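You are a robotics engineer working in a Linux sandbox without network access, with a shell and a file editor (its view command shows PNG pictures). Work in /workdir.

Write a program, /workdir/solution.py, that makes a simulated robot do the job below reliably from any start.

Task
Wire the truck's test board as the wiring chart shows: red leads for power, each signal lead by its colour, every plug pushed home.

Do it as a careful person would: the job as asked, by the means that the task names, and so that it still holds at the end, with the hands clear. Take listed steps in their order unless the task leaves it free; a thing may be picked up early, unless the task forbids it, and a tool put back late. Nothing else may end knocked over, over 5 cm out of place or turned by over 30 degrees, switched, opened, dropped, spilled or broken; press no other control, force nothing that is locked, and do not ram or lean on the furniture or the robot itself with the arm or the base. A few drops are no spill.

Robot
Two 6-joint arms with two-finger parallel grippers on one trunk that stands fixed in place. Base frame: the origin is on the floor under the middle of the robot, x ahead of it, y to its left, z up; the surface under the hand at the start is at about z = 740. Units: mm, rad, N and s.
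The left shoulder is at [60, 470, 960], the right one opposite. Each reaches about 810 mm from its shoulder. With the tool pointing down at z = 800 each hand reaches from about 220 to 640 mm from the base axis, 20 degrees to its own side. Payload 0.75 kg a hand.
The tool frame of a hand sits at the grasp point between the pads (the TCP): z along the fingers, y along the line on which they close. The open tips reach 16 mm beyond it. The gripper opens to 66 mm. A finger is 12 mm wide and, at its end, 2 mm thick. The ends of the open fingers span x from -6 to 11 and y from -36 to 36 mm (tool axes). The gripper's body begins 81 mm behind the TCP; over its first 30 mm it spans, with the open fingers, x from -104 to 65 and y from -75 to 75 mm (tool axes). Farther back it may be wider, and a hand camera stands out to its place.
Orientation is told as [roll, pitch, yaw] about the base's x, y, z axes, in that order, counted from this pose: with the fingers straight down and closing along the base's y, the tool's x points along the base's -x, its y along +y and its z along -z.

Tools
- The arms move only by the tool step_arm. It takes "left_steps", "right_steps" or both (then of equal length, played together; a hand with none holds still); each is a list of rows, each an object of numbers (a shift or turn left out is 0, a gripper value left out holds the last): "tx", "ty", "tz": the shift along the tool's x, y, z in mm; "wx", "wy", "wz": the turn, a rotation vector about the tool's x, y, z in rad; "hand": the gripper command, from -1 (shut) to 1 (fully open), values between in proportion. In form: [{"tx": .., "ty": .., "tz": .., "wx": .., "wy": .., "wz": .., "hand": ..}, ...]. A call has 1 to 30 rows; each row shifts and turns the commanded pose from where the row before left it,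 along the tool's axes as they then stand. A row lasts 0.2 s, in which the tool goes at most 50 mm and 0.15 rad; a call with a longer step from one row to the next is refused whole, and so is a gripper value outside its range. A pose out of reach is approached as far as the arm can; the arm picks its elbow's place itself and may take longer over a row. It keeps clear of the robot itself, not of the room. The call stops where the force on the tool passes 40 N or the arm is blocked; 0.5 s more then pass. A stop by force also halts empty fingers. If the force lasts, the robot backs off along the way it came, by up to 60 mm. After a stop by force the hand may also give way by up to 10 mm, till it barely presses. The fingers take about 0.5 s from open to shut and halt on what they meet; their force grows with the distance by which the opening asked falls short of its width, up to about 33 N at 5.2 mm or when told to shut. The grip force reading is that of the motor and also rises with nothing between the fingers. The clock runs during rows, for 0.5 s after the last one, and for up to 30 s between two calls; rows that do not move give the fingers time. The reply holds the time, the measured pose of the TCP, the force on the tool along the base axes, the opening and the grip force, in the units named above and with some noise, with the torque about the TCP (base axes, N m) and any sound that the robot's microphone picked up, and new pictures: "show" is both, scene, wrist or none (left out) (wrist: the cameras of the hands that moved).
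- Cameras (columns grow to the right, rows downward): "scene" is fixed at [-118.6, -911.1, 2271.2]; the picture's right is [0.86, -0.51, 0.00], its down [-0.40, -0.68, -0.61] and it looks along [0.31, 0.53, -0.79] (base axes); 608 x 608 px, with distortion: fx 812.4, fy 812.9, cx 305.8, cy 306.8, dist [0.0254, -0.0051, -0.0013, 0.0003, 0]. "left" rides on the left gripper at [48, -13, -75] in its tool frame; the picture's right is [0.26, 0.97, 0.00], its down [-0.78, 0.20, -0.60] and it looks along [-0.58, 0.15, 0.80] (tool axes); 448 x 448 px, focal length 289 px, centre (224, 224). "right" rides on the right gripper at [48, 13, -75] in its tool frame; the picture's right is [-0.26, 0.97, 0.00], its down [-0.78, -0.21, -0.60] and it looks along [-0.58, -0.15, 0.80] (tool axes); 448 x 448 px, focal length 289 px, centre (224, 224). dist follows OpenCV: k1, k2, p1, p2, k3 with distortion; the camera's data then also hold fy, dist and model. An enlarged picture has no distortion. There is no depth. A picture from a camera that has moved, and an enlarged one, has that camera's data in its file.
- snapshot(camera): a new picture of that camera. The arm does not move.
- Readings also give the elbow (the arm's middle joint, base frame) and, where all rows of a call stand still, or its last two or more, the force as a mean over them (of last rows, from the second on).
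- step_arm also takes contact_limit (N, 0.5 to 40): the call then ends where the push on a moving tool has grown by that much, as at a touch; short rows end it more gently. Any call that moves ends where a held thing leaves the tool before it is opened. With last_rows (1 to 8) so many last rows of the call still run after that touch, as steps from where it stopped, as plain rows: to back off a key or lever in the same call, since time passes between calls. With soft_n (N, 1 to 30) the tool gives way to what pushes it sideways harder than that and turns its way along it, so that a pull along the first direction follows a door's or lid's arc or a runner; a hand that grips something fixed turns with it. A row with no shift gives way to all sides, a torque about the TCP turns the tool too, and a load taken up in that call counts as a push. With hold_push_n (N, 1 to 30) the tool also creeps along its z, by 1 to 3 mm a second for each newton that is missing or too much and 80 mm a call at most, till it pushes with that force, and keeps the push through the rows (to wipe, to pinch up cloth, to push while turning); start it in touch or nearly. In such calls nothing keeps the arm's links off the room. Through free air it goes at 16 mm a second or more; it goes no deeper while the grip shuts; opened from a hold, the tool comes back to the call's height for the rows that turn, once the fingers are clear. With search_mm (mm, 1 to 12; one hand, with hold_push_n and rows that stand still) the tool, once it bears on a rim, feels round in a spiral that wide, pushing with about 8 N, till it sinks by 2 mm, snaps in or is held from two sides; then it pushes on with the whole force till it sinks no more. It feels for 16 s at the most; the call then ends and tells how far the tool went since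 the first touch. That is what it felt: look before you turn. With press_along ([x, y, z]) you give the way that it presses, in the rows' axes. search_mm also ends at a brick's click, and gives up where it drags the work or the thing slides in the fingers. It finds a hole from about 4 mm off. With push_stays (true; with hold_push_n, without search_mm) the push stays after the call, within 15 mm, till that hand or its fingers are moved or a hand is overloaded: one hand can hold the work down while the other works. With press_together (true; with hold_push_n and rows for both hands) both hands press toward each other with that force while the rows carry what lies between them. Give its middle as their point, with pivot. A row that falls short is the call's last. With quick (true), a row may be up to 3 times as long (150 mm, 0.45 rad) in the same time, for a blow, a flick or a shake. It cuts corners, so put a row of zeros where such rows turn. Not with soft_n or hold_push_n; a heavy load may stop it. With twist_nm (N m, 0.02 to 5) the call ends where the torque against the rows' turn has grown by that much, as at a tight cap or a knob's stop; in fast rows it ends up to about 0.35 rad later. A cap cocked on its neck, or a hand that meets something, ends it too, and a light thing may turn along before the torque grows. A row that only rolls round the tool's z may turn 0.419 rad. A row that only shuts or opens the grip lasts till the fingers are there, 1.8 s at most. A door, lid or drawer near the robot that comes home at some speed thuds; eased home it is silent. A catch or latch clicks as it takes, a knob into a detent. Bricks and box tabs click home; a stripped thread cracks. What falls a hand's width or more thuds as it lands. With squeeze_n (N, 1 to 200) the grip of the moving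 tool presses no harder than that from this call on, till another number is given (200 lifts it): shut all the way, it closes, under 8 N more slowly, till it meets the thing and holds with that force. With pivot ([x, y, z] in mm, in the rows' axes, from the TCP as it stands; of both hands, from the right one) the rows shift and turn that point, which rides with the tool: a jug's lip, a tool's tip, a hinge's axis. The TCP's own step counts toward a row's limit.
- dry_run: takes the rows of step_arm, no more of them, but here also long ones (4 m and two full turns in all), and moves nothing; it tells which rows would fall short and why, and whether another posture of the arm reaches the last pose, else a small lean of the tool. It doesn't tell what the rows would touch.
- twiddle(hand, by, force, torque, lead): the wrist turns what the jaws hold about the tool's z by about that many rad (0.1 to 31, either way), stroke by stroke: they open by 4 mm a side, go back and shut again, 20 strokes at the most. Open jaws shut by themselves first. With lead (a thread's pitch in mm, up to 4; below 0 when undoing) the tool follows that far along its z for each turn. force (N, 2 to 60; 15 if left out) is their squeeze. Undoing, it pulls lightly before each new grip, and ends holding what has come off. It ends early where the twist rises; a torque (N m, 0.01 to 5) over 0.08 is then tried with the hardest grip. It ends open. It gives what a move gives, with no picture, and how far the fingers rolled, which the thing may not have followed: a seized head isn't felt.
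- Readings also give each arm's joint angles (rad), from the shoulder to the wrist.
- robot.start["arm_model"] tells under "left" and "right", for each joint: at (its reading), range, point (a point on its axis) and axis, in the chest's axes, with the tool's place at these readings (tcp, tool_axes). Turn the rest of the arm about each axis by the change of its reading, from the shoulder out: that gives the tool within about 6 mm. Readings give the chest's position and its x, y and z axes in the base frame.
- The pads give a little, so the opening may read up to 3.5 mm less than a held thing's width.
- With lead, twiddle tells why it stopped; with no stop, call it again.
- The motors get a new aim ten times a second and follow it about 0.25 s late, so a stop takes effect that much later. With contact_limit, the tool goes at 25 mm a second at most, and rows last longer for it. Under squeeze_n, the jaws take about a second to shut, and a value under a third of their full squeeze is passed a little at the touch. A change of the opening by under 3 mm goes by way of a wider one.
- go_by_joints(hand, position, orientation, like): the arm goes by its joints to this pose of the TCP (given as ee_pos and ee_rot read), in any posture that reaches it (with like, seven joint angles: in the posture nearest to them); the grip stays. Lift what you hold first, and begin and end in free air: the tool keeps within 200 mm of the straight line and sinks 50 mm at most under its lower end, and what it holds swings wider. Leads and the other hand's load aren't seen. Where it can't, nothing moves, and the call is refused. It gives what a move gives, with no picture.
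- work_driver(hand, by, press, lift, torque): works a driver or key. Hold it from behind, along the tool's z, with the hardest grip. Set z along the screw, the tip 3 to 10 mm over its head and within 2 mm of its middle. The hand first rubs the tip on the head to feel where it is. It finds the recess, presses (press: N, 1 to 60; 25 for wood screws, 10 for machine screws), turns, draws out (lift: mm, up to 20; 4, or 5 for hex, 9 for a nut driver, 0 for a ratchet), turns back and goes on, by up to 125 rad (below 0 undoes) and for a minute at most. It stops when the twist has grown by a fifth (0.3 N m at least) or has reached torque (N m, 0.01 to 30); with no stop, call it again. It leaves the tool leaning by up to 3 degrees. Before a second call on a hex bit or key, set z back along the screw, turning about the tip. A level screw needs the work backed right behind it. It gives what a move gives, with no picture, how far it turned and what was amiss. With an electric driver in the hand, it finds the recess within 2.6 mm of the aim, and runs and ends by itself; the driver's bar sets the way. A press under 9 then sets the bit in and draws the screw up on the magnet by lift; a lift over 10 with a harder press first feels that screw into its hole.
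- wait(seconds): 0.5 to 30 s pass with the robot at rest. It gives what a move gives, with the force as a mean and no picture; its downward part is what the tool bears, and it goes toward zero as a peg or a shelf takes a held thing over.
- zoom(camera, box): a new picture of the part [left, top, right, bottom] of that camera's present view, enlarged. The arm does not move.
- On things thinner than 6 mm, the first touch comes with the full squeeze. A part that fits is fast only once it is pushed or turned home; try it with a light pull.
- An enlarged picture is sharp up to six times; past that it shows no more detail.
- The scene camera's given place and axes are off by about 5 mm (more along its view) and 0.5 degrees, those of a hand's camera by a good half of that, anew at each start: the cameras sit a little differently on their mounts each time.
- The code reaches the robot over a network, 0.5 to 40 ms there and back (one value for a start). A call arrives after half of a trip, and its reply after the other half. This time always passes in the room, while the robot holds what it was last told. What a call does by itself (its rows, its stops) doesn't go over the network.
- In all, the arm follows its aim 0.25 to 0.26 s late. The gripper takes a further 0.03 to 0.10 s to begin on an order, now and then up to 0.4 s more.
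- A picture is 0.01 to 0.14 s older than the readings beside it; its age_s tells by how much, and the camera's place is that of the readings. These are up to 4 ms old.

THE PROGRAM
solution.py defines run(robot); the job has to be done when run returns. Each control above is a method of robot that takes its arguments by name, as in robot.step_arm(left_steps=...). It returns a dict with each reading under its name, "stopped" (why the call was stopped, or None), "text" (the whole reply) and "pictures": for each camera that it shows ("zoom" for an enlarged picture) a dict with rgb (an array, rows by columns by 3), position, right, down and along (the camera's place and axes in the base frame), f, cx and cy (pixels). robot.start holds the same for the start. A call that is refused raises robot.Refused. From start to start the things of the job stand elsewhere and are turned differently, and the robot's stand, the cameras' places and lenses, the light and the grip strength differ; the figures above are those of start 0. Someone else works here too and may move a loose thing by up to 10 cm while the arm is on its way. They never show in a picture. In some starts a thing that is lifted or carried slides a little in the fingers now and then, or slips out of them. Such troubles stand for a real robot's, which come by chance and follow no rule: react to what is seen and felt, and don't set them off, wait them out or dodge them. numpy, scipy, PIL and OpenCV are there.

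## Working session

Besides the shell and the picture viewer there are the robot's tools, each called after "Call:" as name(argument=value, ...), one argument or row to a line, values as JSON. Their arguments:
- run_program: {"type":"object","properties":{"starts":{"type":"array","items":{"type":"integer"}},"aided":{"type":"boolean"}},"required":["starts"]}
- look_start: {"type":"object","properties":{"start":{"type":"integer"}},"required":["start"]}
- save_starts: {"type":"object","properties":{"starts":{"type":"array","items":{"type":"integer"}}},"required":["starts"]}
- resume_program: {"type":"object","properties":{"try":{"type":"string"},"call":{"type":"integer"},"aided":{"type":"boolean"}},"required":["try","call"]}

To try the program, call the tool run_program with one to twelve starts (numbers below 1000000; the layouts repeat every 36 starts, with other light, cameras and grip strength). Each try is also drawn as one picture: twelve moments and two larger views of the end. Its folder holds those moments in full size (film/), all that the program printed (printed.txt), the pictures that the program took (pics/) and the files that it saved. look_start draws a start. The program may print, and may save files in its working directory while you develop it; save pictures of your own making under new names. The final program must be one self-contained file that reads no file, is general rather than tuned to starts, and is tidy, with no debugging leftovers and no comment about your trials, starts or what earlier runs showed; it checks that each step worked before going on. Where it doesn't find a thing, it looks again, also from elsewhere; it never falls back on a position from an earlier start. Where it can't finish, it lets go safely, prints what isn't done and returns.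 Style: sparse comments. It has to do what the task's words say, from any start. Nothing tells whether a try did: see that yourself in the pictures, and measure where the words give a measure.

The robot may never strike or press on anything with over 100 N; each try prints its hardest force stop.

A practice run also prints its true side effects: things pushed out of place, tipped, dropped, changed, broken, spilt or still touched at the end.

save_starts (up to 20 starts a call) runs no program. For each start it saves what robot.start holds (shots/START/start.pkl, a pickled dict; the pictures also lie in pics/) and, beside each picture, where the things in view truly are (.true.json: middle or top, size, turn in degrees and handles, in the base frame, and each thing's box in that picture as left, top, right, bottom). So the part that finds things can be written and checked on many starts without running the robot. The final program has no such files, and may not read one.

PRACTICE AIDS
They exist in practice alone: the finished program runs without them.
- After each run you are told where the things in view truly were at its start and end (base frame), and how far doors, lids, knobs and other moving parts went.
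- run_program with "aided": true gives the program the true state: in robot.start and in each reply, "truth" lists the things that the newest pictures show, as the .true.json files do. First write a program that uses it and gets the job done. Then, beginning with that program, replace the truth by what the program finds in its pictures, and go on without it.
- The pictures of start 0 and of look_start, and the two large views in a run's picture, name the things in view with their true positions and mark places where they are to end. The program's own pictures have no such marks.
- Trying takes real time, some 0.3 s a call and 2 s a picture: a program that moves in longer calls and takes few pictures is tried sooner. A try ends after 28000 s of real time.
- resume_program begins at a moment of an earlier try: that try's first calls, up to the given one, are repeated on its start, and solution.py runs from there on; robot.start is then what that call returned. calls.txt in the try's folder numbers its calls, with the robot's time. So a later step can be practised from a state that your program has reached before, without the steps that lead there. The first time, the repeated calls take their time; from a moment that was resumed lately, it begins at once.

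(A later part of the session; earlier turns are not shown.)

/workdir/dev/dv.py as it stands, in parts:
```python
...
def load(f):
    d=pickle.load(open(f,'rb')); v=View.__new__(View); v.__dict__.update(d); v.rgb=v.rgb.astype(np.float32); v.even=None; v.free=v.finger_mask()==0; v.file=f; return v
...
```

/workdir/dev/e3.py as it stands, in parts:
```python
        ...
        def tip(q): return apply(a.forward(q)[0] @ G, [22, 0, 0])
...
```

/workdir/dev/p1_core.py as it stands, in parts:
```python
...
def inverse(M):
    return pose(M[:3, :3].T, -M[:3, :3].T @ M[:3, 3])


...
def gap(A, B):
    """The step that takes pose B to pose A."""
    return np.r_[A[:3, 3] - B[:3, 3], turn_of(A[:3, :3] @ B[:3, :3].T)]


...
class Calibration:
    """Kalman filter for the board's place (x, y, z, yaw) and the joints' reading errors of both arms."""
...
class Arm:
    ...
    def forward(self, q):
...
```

```bash
cd /workdir && cat > dev/m9.py <<'E'
from dv import *
class Rb: pass
for run in ('013_start1','013_start3','013_start4'):
    st,log=pickle.load(open(f'runs/{run}/log.pkl','rb')); r=Rb(); r.start=st; S=pickle.load(open(f'runs/{run}/sights.pkl','rb'))
    c=Calibration(); c.state=S[-1][6]; print(run)
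    for h,q,ok,share,pred,cam,state,mount in S:
        if run!='013_start1' and h=='left': continue
        a=Arm(r,h,c); M,J=a.forward(q); e=gap(cam,pred); tip=gap(cam@inverse(mount),pred@inverse(mount))
        com=M[:3,3]+M[:3,:3]@[5,0,-120]; tq=(J[:3]+np.cross(J[3:].T,com-M[:3,3]).T)[2]
        print(h[0],q,'%.2f'%share,'tip',tip[:3].round(1),'off',np.round(state[a.part]*1000).astype(int),'lever',tq[3:].round().astype(int))
E
python3 dev/m9.py | tr -s ' '
```

```text
013_start1
l [ 0.89 0.65 1.69 -1.11 0.33 1.5 ] 0.69 tip [ 0.9 -3.4 1.4] off [ 11 7 -12 -48 8 32] lever [-15 -6 0]
l [ 0.44 0.29 2.29 -3.05 0.16 3.07] 0.46 tip [ 6. -1.2 1.9] off [ 17 14 -24 -44 17 41] lever [-1 48 0]
l [ 0.69 0.58 1.66 -0.32 0.64 0.85] 0.91 tip [-0.2 -2.1 -0. ] off [ 17 14 -23 -34 16 17] lever [-10 -16 0]
l [ 0.95 0.68 1.45 -0.73 0.98 1.74] 0.94 tip [ 1.7 -1. 2.3] off [ 20 15 -28 -51 16 37] lever [-34 7 0]
l [ 0.68 0.34 2.16 -1.02 0.3 1.47] 0.85 tip [-0.9 0.8 -2.2] off [ 21 18 -24 -49 15 38] lever [-11 -4 0]
l [ 0.88 0.6 1.59 -0.56 0.63 1.15] 0.91 tip [-0.6 -0.5 1.2] off [ 22 15 -23 -43 20 37] lever [-18 -15 0]
l [ 0.59 0.24 2.39 -2.15 0.29 2.49] 0.87 tip [ 0.2 -1.7 -0.1] off [ 24 16 -26 -52 15 48] lever [-9 37 0]
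l [ 0.52 0.31 2.21 -1.01 0.1 1.17] 0.84 tip [-2. 1. -2.5] off [ 27 18 -21 -58 21 50] lever [ -4 -16 0]
l [ 0.77 0.46 1.91 -0.72 0.66 1.68] 0.87 tip [ 1.1 -0. 0.9] off [ 27 16 -20 -62 20 62] lever [-20 2 0]
l [ 0.46 0.26 2.32 -1.63 0.21 1.98] 0.85 tip [ 0.1 0.1 -0. ] off [ 27 17 -19 -64 20 61] lever [-8 15 0]
l [ 0.82 0.57 1.66 -0.65 0.75 1.5 ] 0.91 tip [-0.3 -0.4 0.7] off [ 27 14 -18 -54 19 53] lever [-23 -3 0]
l [ 0.68 0.39 1.9 -0.4 0.73 1.35] 0.89 tip [-0.7 0.5 -0.6] off [ 26 13 -16 -51 20 51] lever [-12 -5 0]
l [ 0.54 0.25 2.25 -0.99 0.45 1.67] 0.81 tip [-0. -0.4 -0.1] off [ 27 14 -16 -52 18 51] lever [-15 4 0]
l [ 0.79 0.53 1.7 -0.42 0.8 1.42] 0.91 tip [0.1 0.2 0.7] off [ 27 11 -15 -54 18 54] lever [-15 -5 0]
r [ 0.94 0.63 1.66 -1.06 0.7 1.78] 0.58 tip [-4.4 -3.8 -3.8] off [ 18 -15 33 -51 -50 8] lever [-32 11 0]
r [ 0.63 0.35 2.02 -0.57 0.51 1.12] 0.77 tip [-2.6 -0.6 -0.9] off [ 20 -15 41 -64 -53 17] lever [-13 -11 0]
r [ 0.85 0.41 2.07 -1.34 0.57 2.05] 0.62 tip [2.9 1.4 2.1] off [ 24 -12 29 -74 -36 31] lever [-24 23 0]
r [ 0.48 0.31 2.15 -1.02 0.41 1.56] 0.85 tip [-1.3 -0.2 0.1] off [ 26 -9 27 -76 -30 39] lever [-16 0 0]
r [ 0.2 0.25 2.33 -1.82 0.05 1.94] 0.87 tip [ 2.5 -2.2 2.2] off [ 25 -8 17 -65 -19 22] lever [-2 12 0]
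r [ 0.45 0.29 2.47 -2.56 0.47 2.86] 0.72 tip [-0.9 -0.8 -1.3] off [ 24 -6 14 -57 -26 11] lever [-7 52 0]
r [ 0.55 0.33 2.25 -2.38 0.21 2.57] 0.78 tip [0.2 0.4 0. ] off [ 24 -4 11 -55 -25 10] lever [-6 41 0]
r [ 0.51 0.3 2.21 -1.68 0.1 1.83] 0.84 tip [-0.2 -0.1 -0.1] off [ 25 -3 9 -54 -23 7] lever [-4 10 0]
r [ 0.29 0.25 2.31 -3.01 0.1 3.07] 0.85 tip [-0.1 0.8 -0.3] off [ 28 -3 10 -47 -20 12] lever [ 0 46 0]
r [ 0.74 0.5 1.86 -0.82 0.35 1.19] 0.85 tip [1.5 0.8 0.1] off [ 27 2 5 -72 -25 27] lever [-13 -15 0]
r [ 0.78 0.59 1.52 -0.26 0.82 0.92] 0.85 tip [-1.1 1.6 -0. ] off [ 26 1 5 -57 -26 15] lever [-10 -13 0]
r [ 0.87 0.58 1.72 -0.79 0.79 1.73] 0.76 tip [-0.5 0. -0.4] off [ 27 2 4 -55 -26 15] lever [-27 8 0]
r [ 0.31 0.32 2.14 -0.36 0.39 0.78] 0.89 tip [ 0.2 -0.8 0.5] off [ 26 1 4 -61 -27 18] lever [ -5 -16 0]
r [ 0.54 0.32 2.19 -1.94 0.29 2.25] 0.90 tip [ 0.6 -0.9 0.1] off [ 25 2 2 -50 -23 4] lever [-12 32 0]
013_start3
r [ 0.99 0.75 1.4 -0.96 0.83 1.71] 0.88 tip [-0.5 -0.9 -0.1] off [ 20 7 -7 -16 -48 -71] lever [-37 6 0]
r [ 0.72 0.43 1.85 -0.52 0.62 1.16] 0.89 tip [0.1 0.4 1. ] off [ 20 1 -1 -6 -44 -74] lever [-15 -11 0]
r [ 0.91 0.49 1.91 -1.22 0.62 1.97] 0.79 tip [-0.7 0.1 -0.7] off [ 20 1 0 -6 -49 -76] lever [-27 17 0]
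r [ 0.6 0.38 2.02 -0.95 0.51 1.61] 0.90 tip [-0.1 -0.3 0.2] off [ 19 1 2 -4 -48 -77] lever [-19 1 0]
r [ 0.22 0.3 2.3 -1.3 0.02 1.36] 0.89 tip [-0.6 -0.5 1.2] off [ 16 2 0 -7 -52 -85] lever [-1 -8 0]
r [ 0.22 0.29 2.35 -2.39 -0. 2.45] 0.80 tip [9.2 6.3 8.8] off [ 24 -9 -23 42 -56 -114] lever [ 0 24 0]
r [ 0.22 0.28 2.37 -5.01 0. 5.06] 0.83 tip [-13.7 15.4 -7.2] off [ 23 -4 -16 -28 44 -52] lever [ 0 -10 0]
r [ 0.25 0.22 2.38 -1.45 -0.01 1.52] 0.87 tip [-6.1 16. -2.1] off [ 23 -1 -12 -62 -43 -23] lever [ 1 -5 0]
r [ 0.24 0.22 2.35 -1.46 -0.02 1.53] 0.84 tip [0.4 0.5 0.3] off [ 26 -1 -13 -34 -39 -48] lever [ 1 -6 0]
r [ 0.81 0.61 1.67 -0.68 0.47 1.13] 0.88 tip [-0.7 -2.5 -6.2] off [ 20 7 -6 -27 -51 -62] lever [-16 -17 0]
r [ 0.85 0.71 1.27 -0.29 0.98 1.03] 0.90 tip [-0.6 1.1 0.7] off [ 18 6 -8 -11 -49 -77] lever [-14 -10 0]
r [ 0.94 0.69 1.5 -0.74 0.93 1.75] 0.75 tip [ 0.3 0.1 -0.1] off [ 18 7 -8 -14 -51 -73] lever [-32 7 0]
r [ 0.46 0.37 2.04 -0.45 0.49 1.03] 0.82 tip [-0.5 0.5 0.4] off [ 19 5 -6 -9 -48 -76] lever [ -9 -12 0]
r [ 0.66 0.39 2.05 -1.67 0.35 2.09] 0.94 tip [-0.4 -0.2 -0.3] off [ 18 5 -5 -1 -50 -86] lever [-16 24 0]
013_start4
r [ 1.03 0.74 1.42 -1. 0.77 1.65] 0.87 tip [-0. 0.6 0.8] off [-4 -5 3 19 16 17] lever [-36 5 0]
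r [ 0.76 0.42 1.9 -0.61 0.54 1.15] 0.89 tip [0.1 0.2 0.5] off [ -4 -11 10 30 19 13] lever [-15 -12 0]
r [ 0.96 0.47 1.94 -1.23 0.57 1.89] 0.75 tip [-0.4 1.3 -0.1] off [-3 -7 5 25 18 15] lever [-25 16 0]
r [ 0.63 0.36 2.06 -1.02 0.45 1.58] 0.90 tip [-0.4 -0.7 -0.2] off [-4 -7 6 26 18 13] lever [-18 1 0]
r [ 0.31 0.27 2.33 -1.74 0.04 1.79] 0.89 tip [-1.1 -0.9 -0.9] off [-5 -5 6 24 18 14] lever [-1 9 0]
r [ 0.66 0.31 2.4 -2.29 0.43 2.66] 0.80 tip [0.6 1.3 0.7] off [-5 -5 5 12 19 25] lever [-10 47 0]
r [ 0.72 0.37 2.16 -1.84 0.21 2.07] 0.82 tip [-0.2 0.6 0.2] off [-4 -5 4 12 18 25] lever [-9 24 0]
r [ 0.57 0.41 1.98 -0.28 0.26 0.38] 0.85 tip [-0.1 0.7 0.1] off [-4 -6 5 24 17 15] lever [ -3 -32 0]
r [ 0.24 0.23 2.38 -3.04 0.15 3.04] 0.87 tip [ 0.8 -0.4 -0.2] off [-4 -5 4 52 17 18] lever [-1 46 0]
r [ 0.86 0.57 1.72 -0.85 0.41 1.18] 0.89 tip [ 2.1 -0.4 1.6] off [-4 -6 3 22 18 17] lever [-17 -13 0]
r [ 0.89 0.7 1.31 -0.35 0.9 0.99] 0.83 tip [ 0.2 -0.5 -0.1] off [-4 -6 5 22 18 18] lever [-17 -13 0]
r [ 0.98 0.67 1.54 -0.79 0.86 1.69] 0.76 tip [-0. 0.2 -0. ] off [-4 -6 4 20 17 19] lever [-31 7 0]
r [ 0.49 0.35 2.09 -0.48 0.41 0.96] 0.85 tip [-0.5 0. -0. ] off [-3 -7 5 22 18 19] lever [ -8 -15 0]
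r [ 0.7 0.37 2.09 -1.71 0.31 2.03] 0.91 tip [0.2 0.1 0.5] off [-4 -8 7 20 17 18] lever [-14 24 0]
```

```bash
cd /workdir && ls runs/007_start0/film runs/007_start0/pics | tail -22 | tr '\n' ' '; python3 - <<'E'
import pickle
st,log=pickle.load(open('runs/013_start1/log.pkl','rb')); print([ (n,list(r)) for n,k,r,t in log[:2]]); print(st['arm_model']['left']); print(st['arm_model']['right'])
import numpy as np
for n in ('zoom','snapshot','step_arm'): print(n,np.mean([t for m,k,r,t in log if m==n]))
E
```

```text
051_zoom.json 051_zoom.png 053_zoom.json 053_zoom.png 055_zoom.json 055_zoom.png 059_right.json 059_right.png 060_zoom.json 060_zoom.png 062_right.json 062_right.png 063_zoom.json 063_zoom.png 065_right.json 065_right.png 066_zoom.json 066_zoom.png 069_zoom.json 069_zoom.png 070_scene.json 070_scene.png [('zoom', ['stopped', '1.37 times; it has an f, cx and cy of its own']), ('snapshot', ['stopped', 'taken'])]
{'at': [0.92049, 0.35605, 0.0, 1.31388, 0.00017, 1.48824, 0.91543], 'range': [[-3.05433, 3.05433], [-1.81514, 1.22173], [0.0, 0.0], [0.03491, 3.10669], [-3.05433, 3.05433], [-1.8326, 2.19911], [-3.05433, 3.05433]], 'point': [[60.0, 470.0, -48.0], [60.0, 470.0, 0.0], [60.0, 470.0, 0.0], [157.1, 342.3, 260.4], [277.6, 183.9, 240.6], [337.8, 104.7, 230.7], [336.8, 106.1, 126.0]], 'axis': [[0.0, 0.0, -1.0], [0.7959, 0.6054, 0.0], [0.0, 0.0, 0.0], [0.7959, 0.6054, 0.0], [-0.6024, 0.792, 0.0991], [0.7959, 0.6054, -0.0001], [0.0102, -0.0132, 0.9999]], 'slides': [False, False, False, False, False, False, False], 'tcp': [335.9, 107.4, 31.0], 'tool_axes': [[-0.9999, 0.0042, 0.0095], [0.0043, 0.9999, 0.0132], [-0.0094, 0.0132, -0.9999]]}
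{'at': [0.8875, 0.18256, 0.0, 1.43292, 0.00524, 1.53938, 0.88122], 'range': [[-3.05433, 3.05433], [-1.81514, 1.22173], [0.0, 0.0], [0.03491, 3.10669], [-3.05433, 3.05433], [-1.8326, 2.19911], [-3.05433, 3.05433]], 'point': [[60.0, -470.0, -48.1], [60.0, -470.0, 0.0], [60.0, -470.0, 0.0], [131.4, -382.4, 284.2], [257.5, -227.4, 275.3], [320.6, -150.0, 270.8], [319.3, -150.7, 166.1]], 'axis': [[0.0, 0.0, 1.0], [-0.7754, 0.6314, 0.0], [0.0, 0.0, 0.0], [-0.7754, 0.6314, 0.0], [0.6308, 0.7747, -0.0446], [-0.7753, 0.6316, 0.0052], [-0.0124, -0.007, -0.9999]], 'slides': [False, False, False, False, False, False, False], 'tcp': [318.2, -151.4, 71.1], 'tool_axes': [[-0.9999, -0.0052, 0.0117], [-0.0053, 1.0, -0.0069], [-0.0116, -0.007, -0.9999]]}
zoom 0.8879510164260864
snapshot 0.8587993462880452
step_arm 0.979609649756859
```

View /workdir/runs/012_start0/film.png

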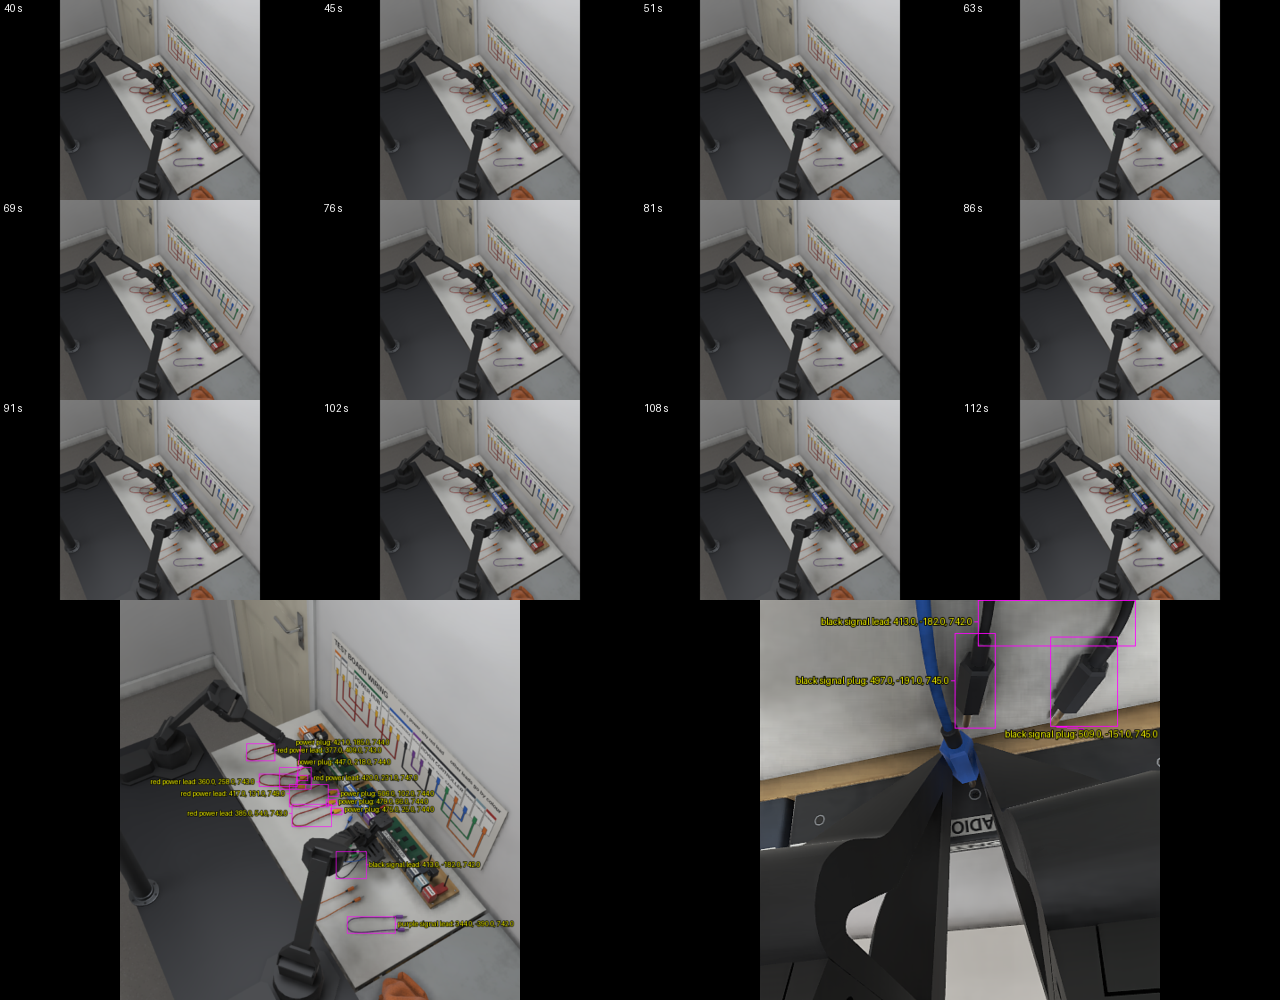

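```bash
cd /workdir && ls dev out runs | head -100 && wc -l dev/*.py && cat dev/p1_core.py
```

```text
dev:
ba.py
ba2.py
base0.py
dbg.py
dv.py
e0.py
e1.py
e2.py
e3.py
e4.py
e5.py
kin.py
m1.py
m2.py
m3.py
m4.py
m5.py
m6.py
m7.py
m8.py
m9.py
mont.py
p1_core.py
p2_plugs.py
t1.py
t2.py
t3.py
t4.py
t5.py
t6.py
u.py

out:
V.pkl
V2.pkl
m.png
m2.png
v006.pkl
vstart.pkl

runs:
003_start0
004_start0
005_start0
006_start0
007_start0
008_start0
009_start0
010_start0
011_start0
012_start0
013_start1
013_start3
013_start4
014_start0
  126 dev/ba.py
   26 dev/ba2.py
   33 dev/base0.py
   23 dev/dbg.py
   31 dev/dv.py
   57 dev/e0.py
   46 dev/e1.py
   36 dev/e2.py
   33 dev/e3.py
   17 dev/e4.py
   15 dev/e5.py
   26 dev/kin.py
   10 dev/m1.py
   29 dev/m2.py
   48 dev/m3.py
   21 dev/m4.py
   21 dev/m5.py
   14 dev/m6.py
   17 dev/m7.py
    8 dev/m8.py
   10 dev/m9.py
   12 dev/mont.py
  546 dev/p1_core.py
  149 dev/p2_plugs.py
   20 dev/t1.py
   21 dev/t2.py
   13 dev/t3.py
   23 dev/t4.py
   66 dev/t5.py
   10 dev/t6.py
   25 dev/u.py
 1532 total
"""Wires the test board: finds each lead with the hand cameras, plugs in both ends and checks them.

All places are in the board's frame (mm): the origin is the middle of the row of sockets,
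x goes into the board, y to the left and z up.
"""
import cv2
import numpy as np
from scipy.ndimage import gaussian_filter1d
from scipy.spatial.transform import Rotation

PITCH = 42.0
TABLE = -32.0
TOP = 22.0
HOUSINGS = [(0, 0, (190, 85, 30)), (1, 1, (88, 92, 102)), (2, 2, (175, 175, 168)), (3, 6, (28, 88, 55)),
            (7, 7, (115, 117, 125)), (8, 10, (35, 70, 150)), (11, 11, (100, 42, 130)), (12, 16, (42, 43, 46)),
            (17, 17, (52, 58, 75)), (18, 18, (112, 142, 152)), (19, 19, (150, 38, 40))]
POWER_SOCKETS = 10

SIZE = 448
FOCAL = 288.6
DOWN = np.diag([-1.0, 1.0, -1.0])
TIP_X, TIP_Z = 3.3, 16.0
OPENING = 66.0
JOINTS = [0, 1, 3, 4, 5, 6]
X, Y, Z = np.eye(3)


# ---------------------------------------------------------------- geometry

def turn(vector):
    return cv2.Rodrigues(np.asarray(vector, float))[0]


def turn_of(R):
    return Rotation.from_matrix(R).as_rotvec()


def pose(R, p):
    M = np.eye(4)
    M[:3, :3], M[:3, 3] = R, p
    return M


def inverse(M):
    return pose(M[:3, :3].T, -M[:3, :3].T @ M[:3, 3])


def apply(M, points):
    return np.asarray(points, float) @ M[:3, :3].T + M[:3, 3]


def nudge(M, step):
    """Shifts a pose by step[:3] and turns it about its own origin by step[3:]."""
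    return pose(turn(step[3:]) @ M[:3, :3], M[:3, 3] + step[:3])


def gap(A, B):
    """The step that takes pose B to pose A."""
    return np.r_[A[:3, 3] - B[:3, 3], turn_of(A[:3, :3] @ B[:3, :3].T)]


def shifted(M, by):
    return pose(M[:3, :3], M[:3, 3] + by)


def axes(*columns):
    u, _, v = np.linalg.svd(np.array(columns, float).T)
    return u @ v


def unit(v):
    return v / np.maximum(np.linalg.norm(v, axis=-1, keepdims=True), 1e-9)


def wrap(angle):
    return (angle + np.pi) % (2 * np.pi) - np.pi


def hand_axes(yaw, lean):
    """The fingers point down, leaning by `lean` toward the heading `yaw`."""
    return turn(Z * yaw) @ turn(-Y * lean) @ DOWN


def socket_y(k):
    return (9.5 - k) * PITCH


def sample(image, uv):
    flat = uv.reshape(-1, 2).astype(np.float32)
    count = len(flat)
    grid = np.resize(flat, (count // 1024 + 1, 1024, 2))
    values = cv2.remap(image, grid, None, cv2.INTER_LINEAR, borderValue=(np.nan,) * 3)
    return values.reshape((-1,) + image.shape[2:])[:count].reshape(uv.shape[:-1] + image.shape[2:])


class View:
    """A picture of a hand camera; `cam` is the camera's pose in the board's frame."""

    def __init__(self, picture, arm):
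        self.rgb = np.asarray(picture['rgb'], np.float32)
        self.f = picture['f']
        self.centre = np.array([picture['cx'], picture['cy']]) - 0.5
        self.arm, self.width = arm, arm.width
        self.mount, self.cast, self.even = arm.mount, arm.cast, None
        self.cam = arm.tool() @ arm.mount
        self.free = self.finger_mask() == 0

    def project(self, points, cam=None):
        cam = self.cam if cam is None else cam
        local = (points - cam[:3, 3]) @ cam[:3, :3]
        return local[..., :2] / np.maximum(local[..., 2:], 1.0) * self.f + self.centre

    def rays(self, uv):
        xy = (np.asarray(uv, float) - self.centre) / self.f
        return np.concatenate([xy, np.ones_like(xy[..., :1])], -1) @ self.cam[:3, :3].T

    def on_level(self, uv, z):
        ray = self.rays(uv)
        return self.cam[:3, 3] + ray * (z - self.cam[2, 3]) / np.minimum(ray[..., 2:], -1e-3)

    def motion(self, points, cam=None):
        """Pixels moved per mm that the points move, as 2 x 3 matrices."""
        cam = self.cam if cam is None else cam
        local = (points - cam[:3, 3]) @ cam[:3, :3]
        depth = np.maximum(local[:, 2, None, None], 1.0)
        return self.f / depth * (cam[:3, :2].T - local[:, :2, None] / depth * cam[:3, 2])

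    def finger_mask(self, margin=0.5):
        mask = np.zeros((SIZE, SIZE), np.uint8)
        for side in (1, -1):
            for solid in FINGER:
                points = finger_points(solid, side, self.width)
                hull = cv2.convexHull(np.round(self.project(points, self.mount) * 8).astype(np.int32))
                cv2.fillConvexPoly(mask, hull, 1, shift=3)
        reach = 2 * int(margin * self.f / 90 + 1) + 1
        return cv2.dilate(mask, cv2.getStructuringElement(cv2.MORPH_ELLIPSE, (reach, reach)))

    def masked(self, image):
        image = image.astype(np.float32)
        image[~self.free] = np.nan
        return image

    def balanced(self):
        """The picture with the table's grey at about one."""
        if self.even is None:
            rgb = self.rgb / self.cast
            grey = rgb.mean(2)[::4, ::4]
            self.even = rgb / np.float32(max(np.percentile(grey, 90), 60))
        return self.even

    def mixed(self, weights):
        return self.masked(self.balanced() @ np.float32(weights))


def strongest(response, offsets):
    """Place and height of each row's peak; the height is zero where there is none."""
    valid = np.isfinite(response).all(1)
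    response = np.nan_to_num(response)
    peak = response.argmax(1)
    valid &= (peak > 0) & (peak < response.shape[1] - 1)
    peak = np.clip(peak, 1, response.shape[1] - 2)
    a, b, c = (response[np.arange(len(peak)), peak + k] for k in (-1, 0, 1))
    place = offsets[peak] + 0.5 * (offsets[1] - offsets[0]) * (a - c) / np.minimum(a - 2 * b + c, -1e-6)
    return place, np.where(valid, b, 0.0)


def robust_fit(J, r, noise, prior_mean, prior_info):
    """Solves J x = r with a Gaussian prior, disregarding outliers."""
    x = np.zeros(J.shape[1])
    for scale in (4.0, 3.0, 2.0, 1.5, 1.5):
        weight = 1 / (1 + ((J @ x - r) / (scale * noise)) ** 2) / noise ** 2
        info = J.T @ (J * weight[:, None])
        x = np.linalg.solve(info + prior_info, J.T @ (weight * r) + prior_info @ prior_mean)
    return x, info, np.abs(J @ x - r) / noise


# ---------------------------------------------------------------- the fingers

# Blade and root of a finger: x from the tip's middle, depth from the gripping face, z.
FINGER = [np.array([[5, 0, 16], [-5, 0, 16], [5, 2, 16], [-5, 2, 16], [16.8, 5.4, -40], [16.5, 26.6, -40],
                    [-30, 7, -56], [-30, 33, -56]], float),
          np.array([[x, y, z] for y in (6, 40) for x, z in
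                    ((17, -39), (23, -43), (28, -52), (28, -60), (-30, -56))], float)]


def finger_points(points, side, width):
    points = np.asarray(points, float)
    return np.stack([points[..., 0] + TIP_X, side * (points[..., 1] + width / 2), points[..., 2]], -1)


def find_mount(view):
    """Finds the camera's true place on the gripper from the outlines of the open fingers."""
    outline = [((4.9, 2, 16), (11, 15.2, -14)), ((4.9, 0, 16), (-4.9, 0, 16)), ((-4.9, 0, 16), (-15.3, 2.9, -14))]
    points, along, inside = [], [], []
    for side in (1, -1):
        for ends in outline:
            a, b = finger_points(ends, side, view.width)
            for s in np.linspace(0.1, 0.9, 10):
                points.append(a + s * (b - a))
                along.append(unit(b - a))
                inside.append(finger_points((0, 4, -5), side, view.width))
    points, along, inside = np.array(points), np.array(along), np.array(inside)
    bright = np.minimum(view.rgb.max(2), 130)
    mount = nominal = view.arm.nominal_mount
    zoom = view.f / FOCAL
    for reach in (28, 16, 8, 4, 3):
        uv, motion = view.project(points, mount), view.motion(points, mount)
        normal = unit(np.einsum('nij,nj->ni', motion, along))[:, ::-1] * [1, -1]
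        normal *= np.sign(((uv - view.project(inside, mount)) * normal).sum(1))[:, None]
        offsets = np.arange(-reach * zoom, reach * zoom, 0.25)
        profile = sample(bright, uv[:, None] + normal[:, None] * offsets[:, None])
        place, height = strongest(gaussian_filter1d(profile, 4, order=1, mode='nearest'), offsets)
        seen = height > 2
        J = -np.einsum('ni,nij->nj', normal, motion)[seen]
        step, _, misfit = robust_fit(J, place[seen], reach * zoom / 10, nominal[:3, 3] - mount[:3, 3], np.eye(3) / 9)
        mount = shifted(mount, step)
    return mount, np.sum(misfit < 2.5) / len(points)


# ---------------------------------------------------------------- the board

def board_edges():
    """Short pieces of the edges of labels and holes: middle, half length as a vector, bright side."""
    pieces = []

    def outline(middle, u, v, sign):
        for across, along in ((u, v), (-u, v), (v, u), (-v, u)):
            count = max(1, round(np.linalg.norm(along) / 3.5))
            for s in (np.arange(count) + 0.5) / count * 2 - 1:
                pieces.append((middle + across + s * along, 0.8 * along / count, sign * unit(across)))

    for first, last, colour in HOUSINGS:
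        if min(colour) < 150:
            middle = (socket_y(first) + socket_y(last)) / 2
            outline(np.array([15.27, middle, 22.25]), 7.15 * X, (16.58 + (last - first) * PITCH / 2) * Y, -1)
        for k in range(first, last + 1):
            hole = socket_y(k) * Y
            if min(colour) < 150:
                outline(hole + 15.15 * Z, 4.06 * Z, 16.58 * Y, -1)
            if k < POWER_SOCKETS:
                outline(hole, 3.21 * Z, 6.56 * Y, 1)
            else:
                for angle in np.arange(6) * np.pi / 3:
                    out = np.cos(angle) * Z + np.sin(angle) * Y
                    pieces.append((hole + 2.12 * out, 0.4 * np.cross(X, out), out))
    return [np.array(column) for column in zip(*pieces)]


def board_colours():
    points, colours = [], []
    for first, last, colour in HOUSINGS:
        for y in np.arange(socket_y(last) - 14, socket_y(first) + 15, 7.0):
            for z in (-11, -5, 5, 15):
                points.append((0, y, z))
                colours.append((150, 150, 150) if z > 11 else colour)
            for x in (2, 12, 19, 27):
                points.append((x, y, TOP))
                colours.append((185, 185, 185) if 8 < x < 22 else colour)
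            points += [(1, y, -25), (-12, y, TABLE)]
            colours += [(115, 92, 58), (140, 140, 136)]
    return np.array(points, float), np.array(colours, np.float32)


EDGE_AT, EDGE_HALF, EDGE_BRIGHT = board_edges()
PAINT_AT, PAINT = board_colours()


def best_of(score, cov, first, rounds, rng):
    """Random search for the best step within a Gaussian spread; returns the step and its score."""
    root = np.linalg.cholesky(cov)
    tries = rng.normal(size=(first, len(cov)))
    tries[0] = 0
    values = np.zeros(0)
    for k in range(rounds + 1):
        fresh = tries[len(values):]
        values = np.r_[values, score(fresh @ root.T) - 0.004 * (fresh ** 2).sum(1)]
        order = np.argsort(-values)[:12]
        tries, values = tries[order], values[order]
        if k < rounds:
            spread = 0.35 * 0.7 ** k * rng.uniform(0.2, 1.5, (600, 1))
            tries = np.vstack([tries, np.repeat(tries, 50, 0) + spread * rng.normal(size=(600, len(cov)))])
    return root @ tries[0], values[0]


def match_colours(view, cov):
    """Rough camera pose from the row of coloured housings."""
    scale = view.f / np.linalg.norm(view.cam[[0, 2], 3])
    image = view.masked(cv2.GaussianBlur(view.rgb, (0, 0), 2.5 * scale))
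    near = np.abs(PAINT_AT[:, 1] - view.cam[1, 3]) < 1.1 * np.linalg.norm(view.cam[[0, 2], 3]) + 60
    points, paint = (PAINT_AT[near] - view.cam[:3, 3]).astype(np.float32), PAINT[near]

    def score(steps):
        out = []
        for part in np.array_split(steps, len(steps) // 500 + 1):
            R = (Rotation.from_rotvec(part[:, 3:]).as_matrix() @ view.cam[:3, :3]).astype(np.float32)
            local = (points - part[:, None, :3].astype(np.float32)) @ R
            seen = sample(image, local[..., :2] / np.maximum(local[..., 2:], 1) * view.f + view.centre)
            valid = np.isfinite(seen[..., 0]).astype(np.float32)
            seen = np.nan_to_num(seen)
            count = valid.sum(1)[:, None] + 1e-3
            mean_seen, mean_paint = np.ones(len(points), np.float32) @ seen / count, valid @ paint / count
            flat = seen.reshape(len(part), -1)
            both = flat @ paint.ravel() - (count * mean_seen * mean_paint).sum(1)
            own = np.einsum('ij,ij->i', flat, flat) - (count * mean_seen ** 2).sum(1)
            model = valid @ (paint ** 2).sum(1) - (count * mean_paint ** 2).sum(1)
            out.append(both / np.sqrt(np.abs(own * model) + 1) * (count / (count + 25))[:, 0])
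        return np.concatenate(out)

    wide = np.sqrt(np.trace(cov[:3, :3])) > 30
    step, value = best_of(score, cov, 20000 if wide else 2000, 8, np.random.default_rng(0))
    return nudge(view.cam, step), value


def edge_responses(view, grey, cam, reach):
    uv = view.project(EDGE_AT, cam)
    chosen = np.flatnonzero(((uv > 2) & (uv < SIZE - 3)).all(1))
    at, half, bright = EDGE_AT[chosen], EDGE_HALF[chosen], EDGE_BRIGHT[chosen]
    motion = view.motion(at, cam)
    normal = unit(np.einsum('nij,nj->ni', motion, half))[:, ::-1] * [1, -1]
    pull = np.einsum('ni,nij->nj', normal, motion)
    scale = (pull * bright).sum(1)
    pull /= scale[:, None]
    offsets = np.arange(-reach - 0.5, reach + 0.51, 0.1)
    spots = (at[:, None, None] + half[:, None, None] * np.linspace(-1, 1, 5)[:, None, None]
             + bright[:, None, None] * offsets[:, None])
    profile = sample(grey, view.project(spots, cam)).mean(1)
    response = gaussian_filter1d(profile, 2.0, axis=1, order=1, mode='nearest')[:, 5:-5] * 10
    response[np.abs(scale) < 0.5] = np.nan
    J = -np.hstack([pull, np.cross(at - cam[:3, 3], pull)])
    return response, offsets[5:-5], J, np.abs(scale)


def match_edges(view, start, cov):
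    """Camera pose from the board's edges: the pose, its information matrix and the share that fits."""
    grey = view.masked(view.rgb.mean(2))
    response, offsets, J, scale = edge_responses(view, grey, start, 6.0)
    usable = np.isfinite(response[:, len(offsets) // 2])
    if usable.sum() < 12:
        return view.cam, np.zeros((6, 6)), 0.0
    votes = gaussian_filter1d(np.clip(np.nan_to_num(response[usable]) / 50, 0, 1), 3.0, axis=1)

    def score(steps):
        index = np.clip(np.round((steps @ J[usable].T - offsets[0]) * 10).astype(int), 0, len(offsets) - 1)
        return votes[np.arange(len(votes)), index].mean(1)

    limit = np.linalg.inv(np.linalg.inv(cov) + J[usable].T @ J[usable] / usable.sum() / 4.0 ** 2)
    cam = nudge(start, best_of(score, limit, 3000, 8, np.random.default_rng(0))[0])
    for reach in (1.2, 0.8, 0.6, 0.6):
        response, offsets, J, scale = edge_responses(view, grey, cam, reach)
        place, height = strongest(response, offsets)
        seen = height > 15
        noise = np.hypot(0.1, 0.25 / scale[seen]) * reach / 0.6
        step, info, misfit = robust_fit(J[seen], place[seen], noise, gap(view.cam, cam), np.linalg.inv(cov))
        cam = nudge(cam, step)
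    good = np.sum(misfit < 1.5)
    return cam, info, good / (np.isfinite(response).all(1).sum() + 8)


class Calibration:
    """Kalman filter for the board's place (x, y, z, yaw) and the joints' reading errors of both arms."""

    def __init__(self):
        self.state = np.r_[500.0, 0.0, 740.0 - TABLE, 0.0, np.zeros(12)]
        joints = [0.012, 0.015, 0.02, 0.05, 0.05, 0.05]
        self.cov = np.diag(np.r_[60.0, 50.0, 3.0, 0.08, joints, joints] ** 2)

    def board(self):
        return pose(turn(Z * self.state[3]), self.state[:3])

    def drift(self, part, travel):
        """Play and sag change with every move."""
        play = np.array([0.001, 0.001, 0.0015, 0.005, 0.004, 0.005])
        change = play ** 2 * (np.minimum(np.abs(travel) / 0.02, 1) ** 2 * 0.3 + 5 * np.abs(travel))
        self.cov[part, part] += np.diag(change + 1e-8)

    def sensitivity(self, view):
        arm, into = view.arm, inverse(self.board())[:3, :3]
        M, J = arm.forward(arm.q + self.state[arm.part])
        J[:3] += np.cross(J[3:].T, M[:3, :3] @ arm.mount[:3, 3]).T
        H = np.zeros((6, len(self.state)))
        H[:3, arm.part], H[3:, arm.part] = into @ J[:3], into @ J[3:]
        H[:3, :3] = -into
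        H[:, 3] = -np.r_[np.cross(Z, view.cam[:3, 3]), Z]
        return H

    def sight(self, view):
        """Places the view by the board in it and learns from that; tells whether the board was found."""
        uv = view.project(EDGE_AT)
        if ((uv > 0) & (uv < SIZE)).all(1).sum() < 20:
            return False
        H = self.sensitivity(view)
        floor = np.diag(np.r_[[0.1] * 3, [0.0007] * 3] ** 2)
        for doubt in (0.0, 0.03, 0.07):
            spread = self.cov.copy()
            spread[view.arm.part, view.arm.part] += np.diag(doubt * np.array([0.2, 0.2, 0.3, 1, 1, 1])) ** 2
            cov = H @ spread @ H.T + floor
            start = view.cam
            if np.sqrt(np.trace(cov[:3, :3])) > 9:
                start, likeness = match_colours(view, cov)
                if likeness < 0.4:
                    start = view.cam
            cam, info, view.share = match_edges(view, start, cov)
            if view.share > 0.45:
                break
        else:
            return False
        self.cov = spread
        weight = np.linalg.inv(cov)
        before = self.state.copy()
        for _ in range(3):
            miss = gap(cam, view.cam) + H @ (self.state - before)
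            self.state = before + self.cov @ H.T @ weight @ miss
            view.cam = view.arm.tool() @ view.arm.mount
        known = weight - weight @ np.linalg.inv(weight + info / 3) @ weight
        self.cov = self.cov - self.cov @ H.T @ known @ H @ self.cov
        view.cam = cam
        return True


# ---------------------------------------------------------------- the arms

class Arm:
    def __init__(self, robot, name, calibration):
        self.robot, self.name, self.calibration = robot, name, calibration
        self.side = 1 if name == 'left' else -1
        self.part = slice(4, 10) if name == 'left' else slice(10, 16)
        model, chest = robot.start['arm_model'][name], np.array(robot.start['chest position'])
        self.q0 = np.array(model['at'])[JOINTS]
        self.limits = np.array(model['range'])[JOINTS]
        self.pivots = np.array(model['point'])[JOINTS] + chest
        self.hinges = unit(np.array(model['axis'])[JOINTS])
        self.tool0 = pose(axes(*model['tool_axes']), model['tcp'] + chest)
        s = self.side
        self.nominal_mount = pose(axes((0.2561 * s, 0.9666, 0), (-0.7756, 0.2055 * s, -0.5968),
                                       (-0.5769, 0.1529 * s, 0.8024)), (48.3, -12.8 * s, -74.6))
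        self.mount, self.cast = self.nominal_mount, np.ones(3, np.float32)
        self.q = self.q0.copy()
        self.take(robot.start)

    def forward(self, q):
        M, hinges, pivots = np.eye(4), [], []
        for hinge, pivot, angle in zip(self.hinges, self.pivots, q - self.q0):
            hinges.append(M[:3, :3] @ hinge)
            pivots.append(apply(M, pivot))
            R = turn(hinge * angle)
            M = M @ pose(R, pivot - R @ pivot)
        M, hinges = M @ self.tool0, np.array(hinges)
        return M, np.vstack([np.cross(hinges, M[:3, 3] - pivots).T, hinges.T])

    def solve(self, target, q):
        """Joint angles for a pose in the base frame, or None."""
        for _ in range(40):
            M, J = self.forward(q)
            step = np.linalg.lstsq(J, gap(target, M), rcond=None)[0]
            q = q + step / max(1.0, np.abs(step).max() / 0.3)
            if np.abs(step).max() < 1e-5:
                return q
        return None

    def set_reading(self, M, guess):
        q = self.solve(M, guess)
        q = guess if q is None else q
        self.calibration.drift(self.part, q - self.q)
        self.q, self.reading = q, M

    def take(self, reply):
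        get = lambda key: np.array(reply[f'{self.name}_{key}'], float)
        self.set_reading(pose(Rotation.from_euler('xyz', get('ee_rot')).as_matrix() @ DOWN, get('ee_pos')),
                         get('joint angles')[JOINTS])
        self.width, self.force = float(get('grip_width')), get('contact_force')
        self.reply = reply

    def tool(self):
        """The true pose of the tool in the board's frame."""
        return inverse(self.calibration.board()) @ self.forward(self.q + self.calibration.state[self.part])[0]

    def joints_for(self, target):
        """The joint readings at which the tool truly stands at `target`, or None if out of reach."""
        M = self.calibration.board() @ target
        out = M[:3, 3] - 200 * M[:3, 2] - self.pivots[1]
        heading = -self.side * np.arctan2(out[1], out[0])
        q = self.solve(M, np.array([heading, 0.5, 1.6, 0.0, 1.1, heading]))
        if q is None:
            return None
        q = q - self.calibration.state[self.part]
        inside = (q > self.limits[:, 0] + 0.04).all() and (q < self.limits[:, 1] - 0.04).all()
        return q if inside and q[2] > 0.35 else None

    def reading_for(self, target):
        q = self.solve(self.calibration.board() @ target, self.q + self.calibration.state[self.part])
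        if q is None:
            q = self.joints_for(target)
            return None if q is None else self.forward(q)[0]
        return self.forward(q - self.calibration.state[self.part])[0]

    def rows(self, poses, speed=45.0):
        """Rows that lead through the poses, which are given as the arm would read them."""
        rows, here = [], self.reading
        for there in poses:
            step = gap(there, here)
            count = int(max(np.linalg.norm(step[:3]) / speed, np.linalg.norm(step[3:]) / 0.13)) + 1
            for k in range(count):
                R = turn(step[3:] * k / count) @ here[:3, :3]
                values = np.r_[R.T @ step[:3], R.T @ step[3:]] / count
                rows.append(dict(zip(('tx', 'ty', 'tz', 'wx', 'wy', 'wz'), values.tolist())))
            here = there
        return rows

    def send(self, rows, **options):
        for first in range(0, len(rows), 30):
            self.take(self.robot.step_arm(**{f'{self.name}_steps': rows[first:first + 30]}, **options))
            if self.reply['stopped']:
                break
        return self.reply

    def go(self, *targets, speed=45.0, opening=None, rest=0, **options):
        poses = [self.reading_for(target) for target in targets]
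        if any(M is None for M in poses):
            return None
        rows = self.rows(poses, speed) + [{'tx': 0.0} for _ in range(rest)]
        if opening is not None:
            rows[0]['hand'] = 2 * opening / OPENING - 1
        return self.send(rows, **options)

    def grip(self, opening, **options):
        return self.send([{'hand': 2 * opening / OPENING - 1}], **options)

    def look(self, box=None):
        if box is None:
            picture = self.robot.snapshot(camera=self.name)['pictures'][self.name]
        else:
            picture = self.robot.zoom(camera=self.name, box=box)['pictures']['zoom']
        return self.view(picture)

    def view(self, picture):
        cam = pose(axes(picture['right'], picture['down'], picture['along']), picture['position'])
        self.set_reading(cam @ inverse(self.nominal_mount), self.q)
        return View(picture, self)

    def look_at(self, point, size):
        """An enlarged picture, `size` pixels of the whole view wide, around a point."""
        local = apply(inverse(self.tool() @ self.mount), point)
        size = int(np.clip(size, SIZE // 6 + 1, SIZE))
        corner = np.clip(local[:2] / max(local[2], 1.0) * FOCAL + SIZE / 2 - size / 2, 0, SIZE - size)
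        left, top = (int(v) for v in corner)
        return self.look([left, top, left + size, top + size])
```

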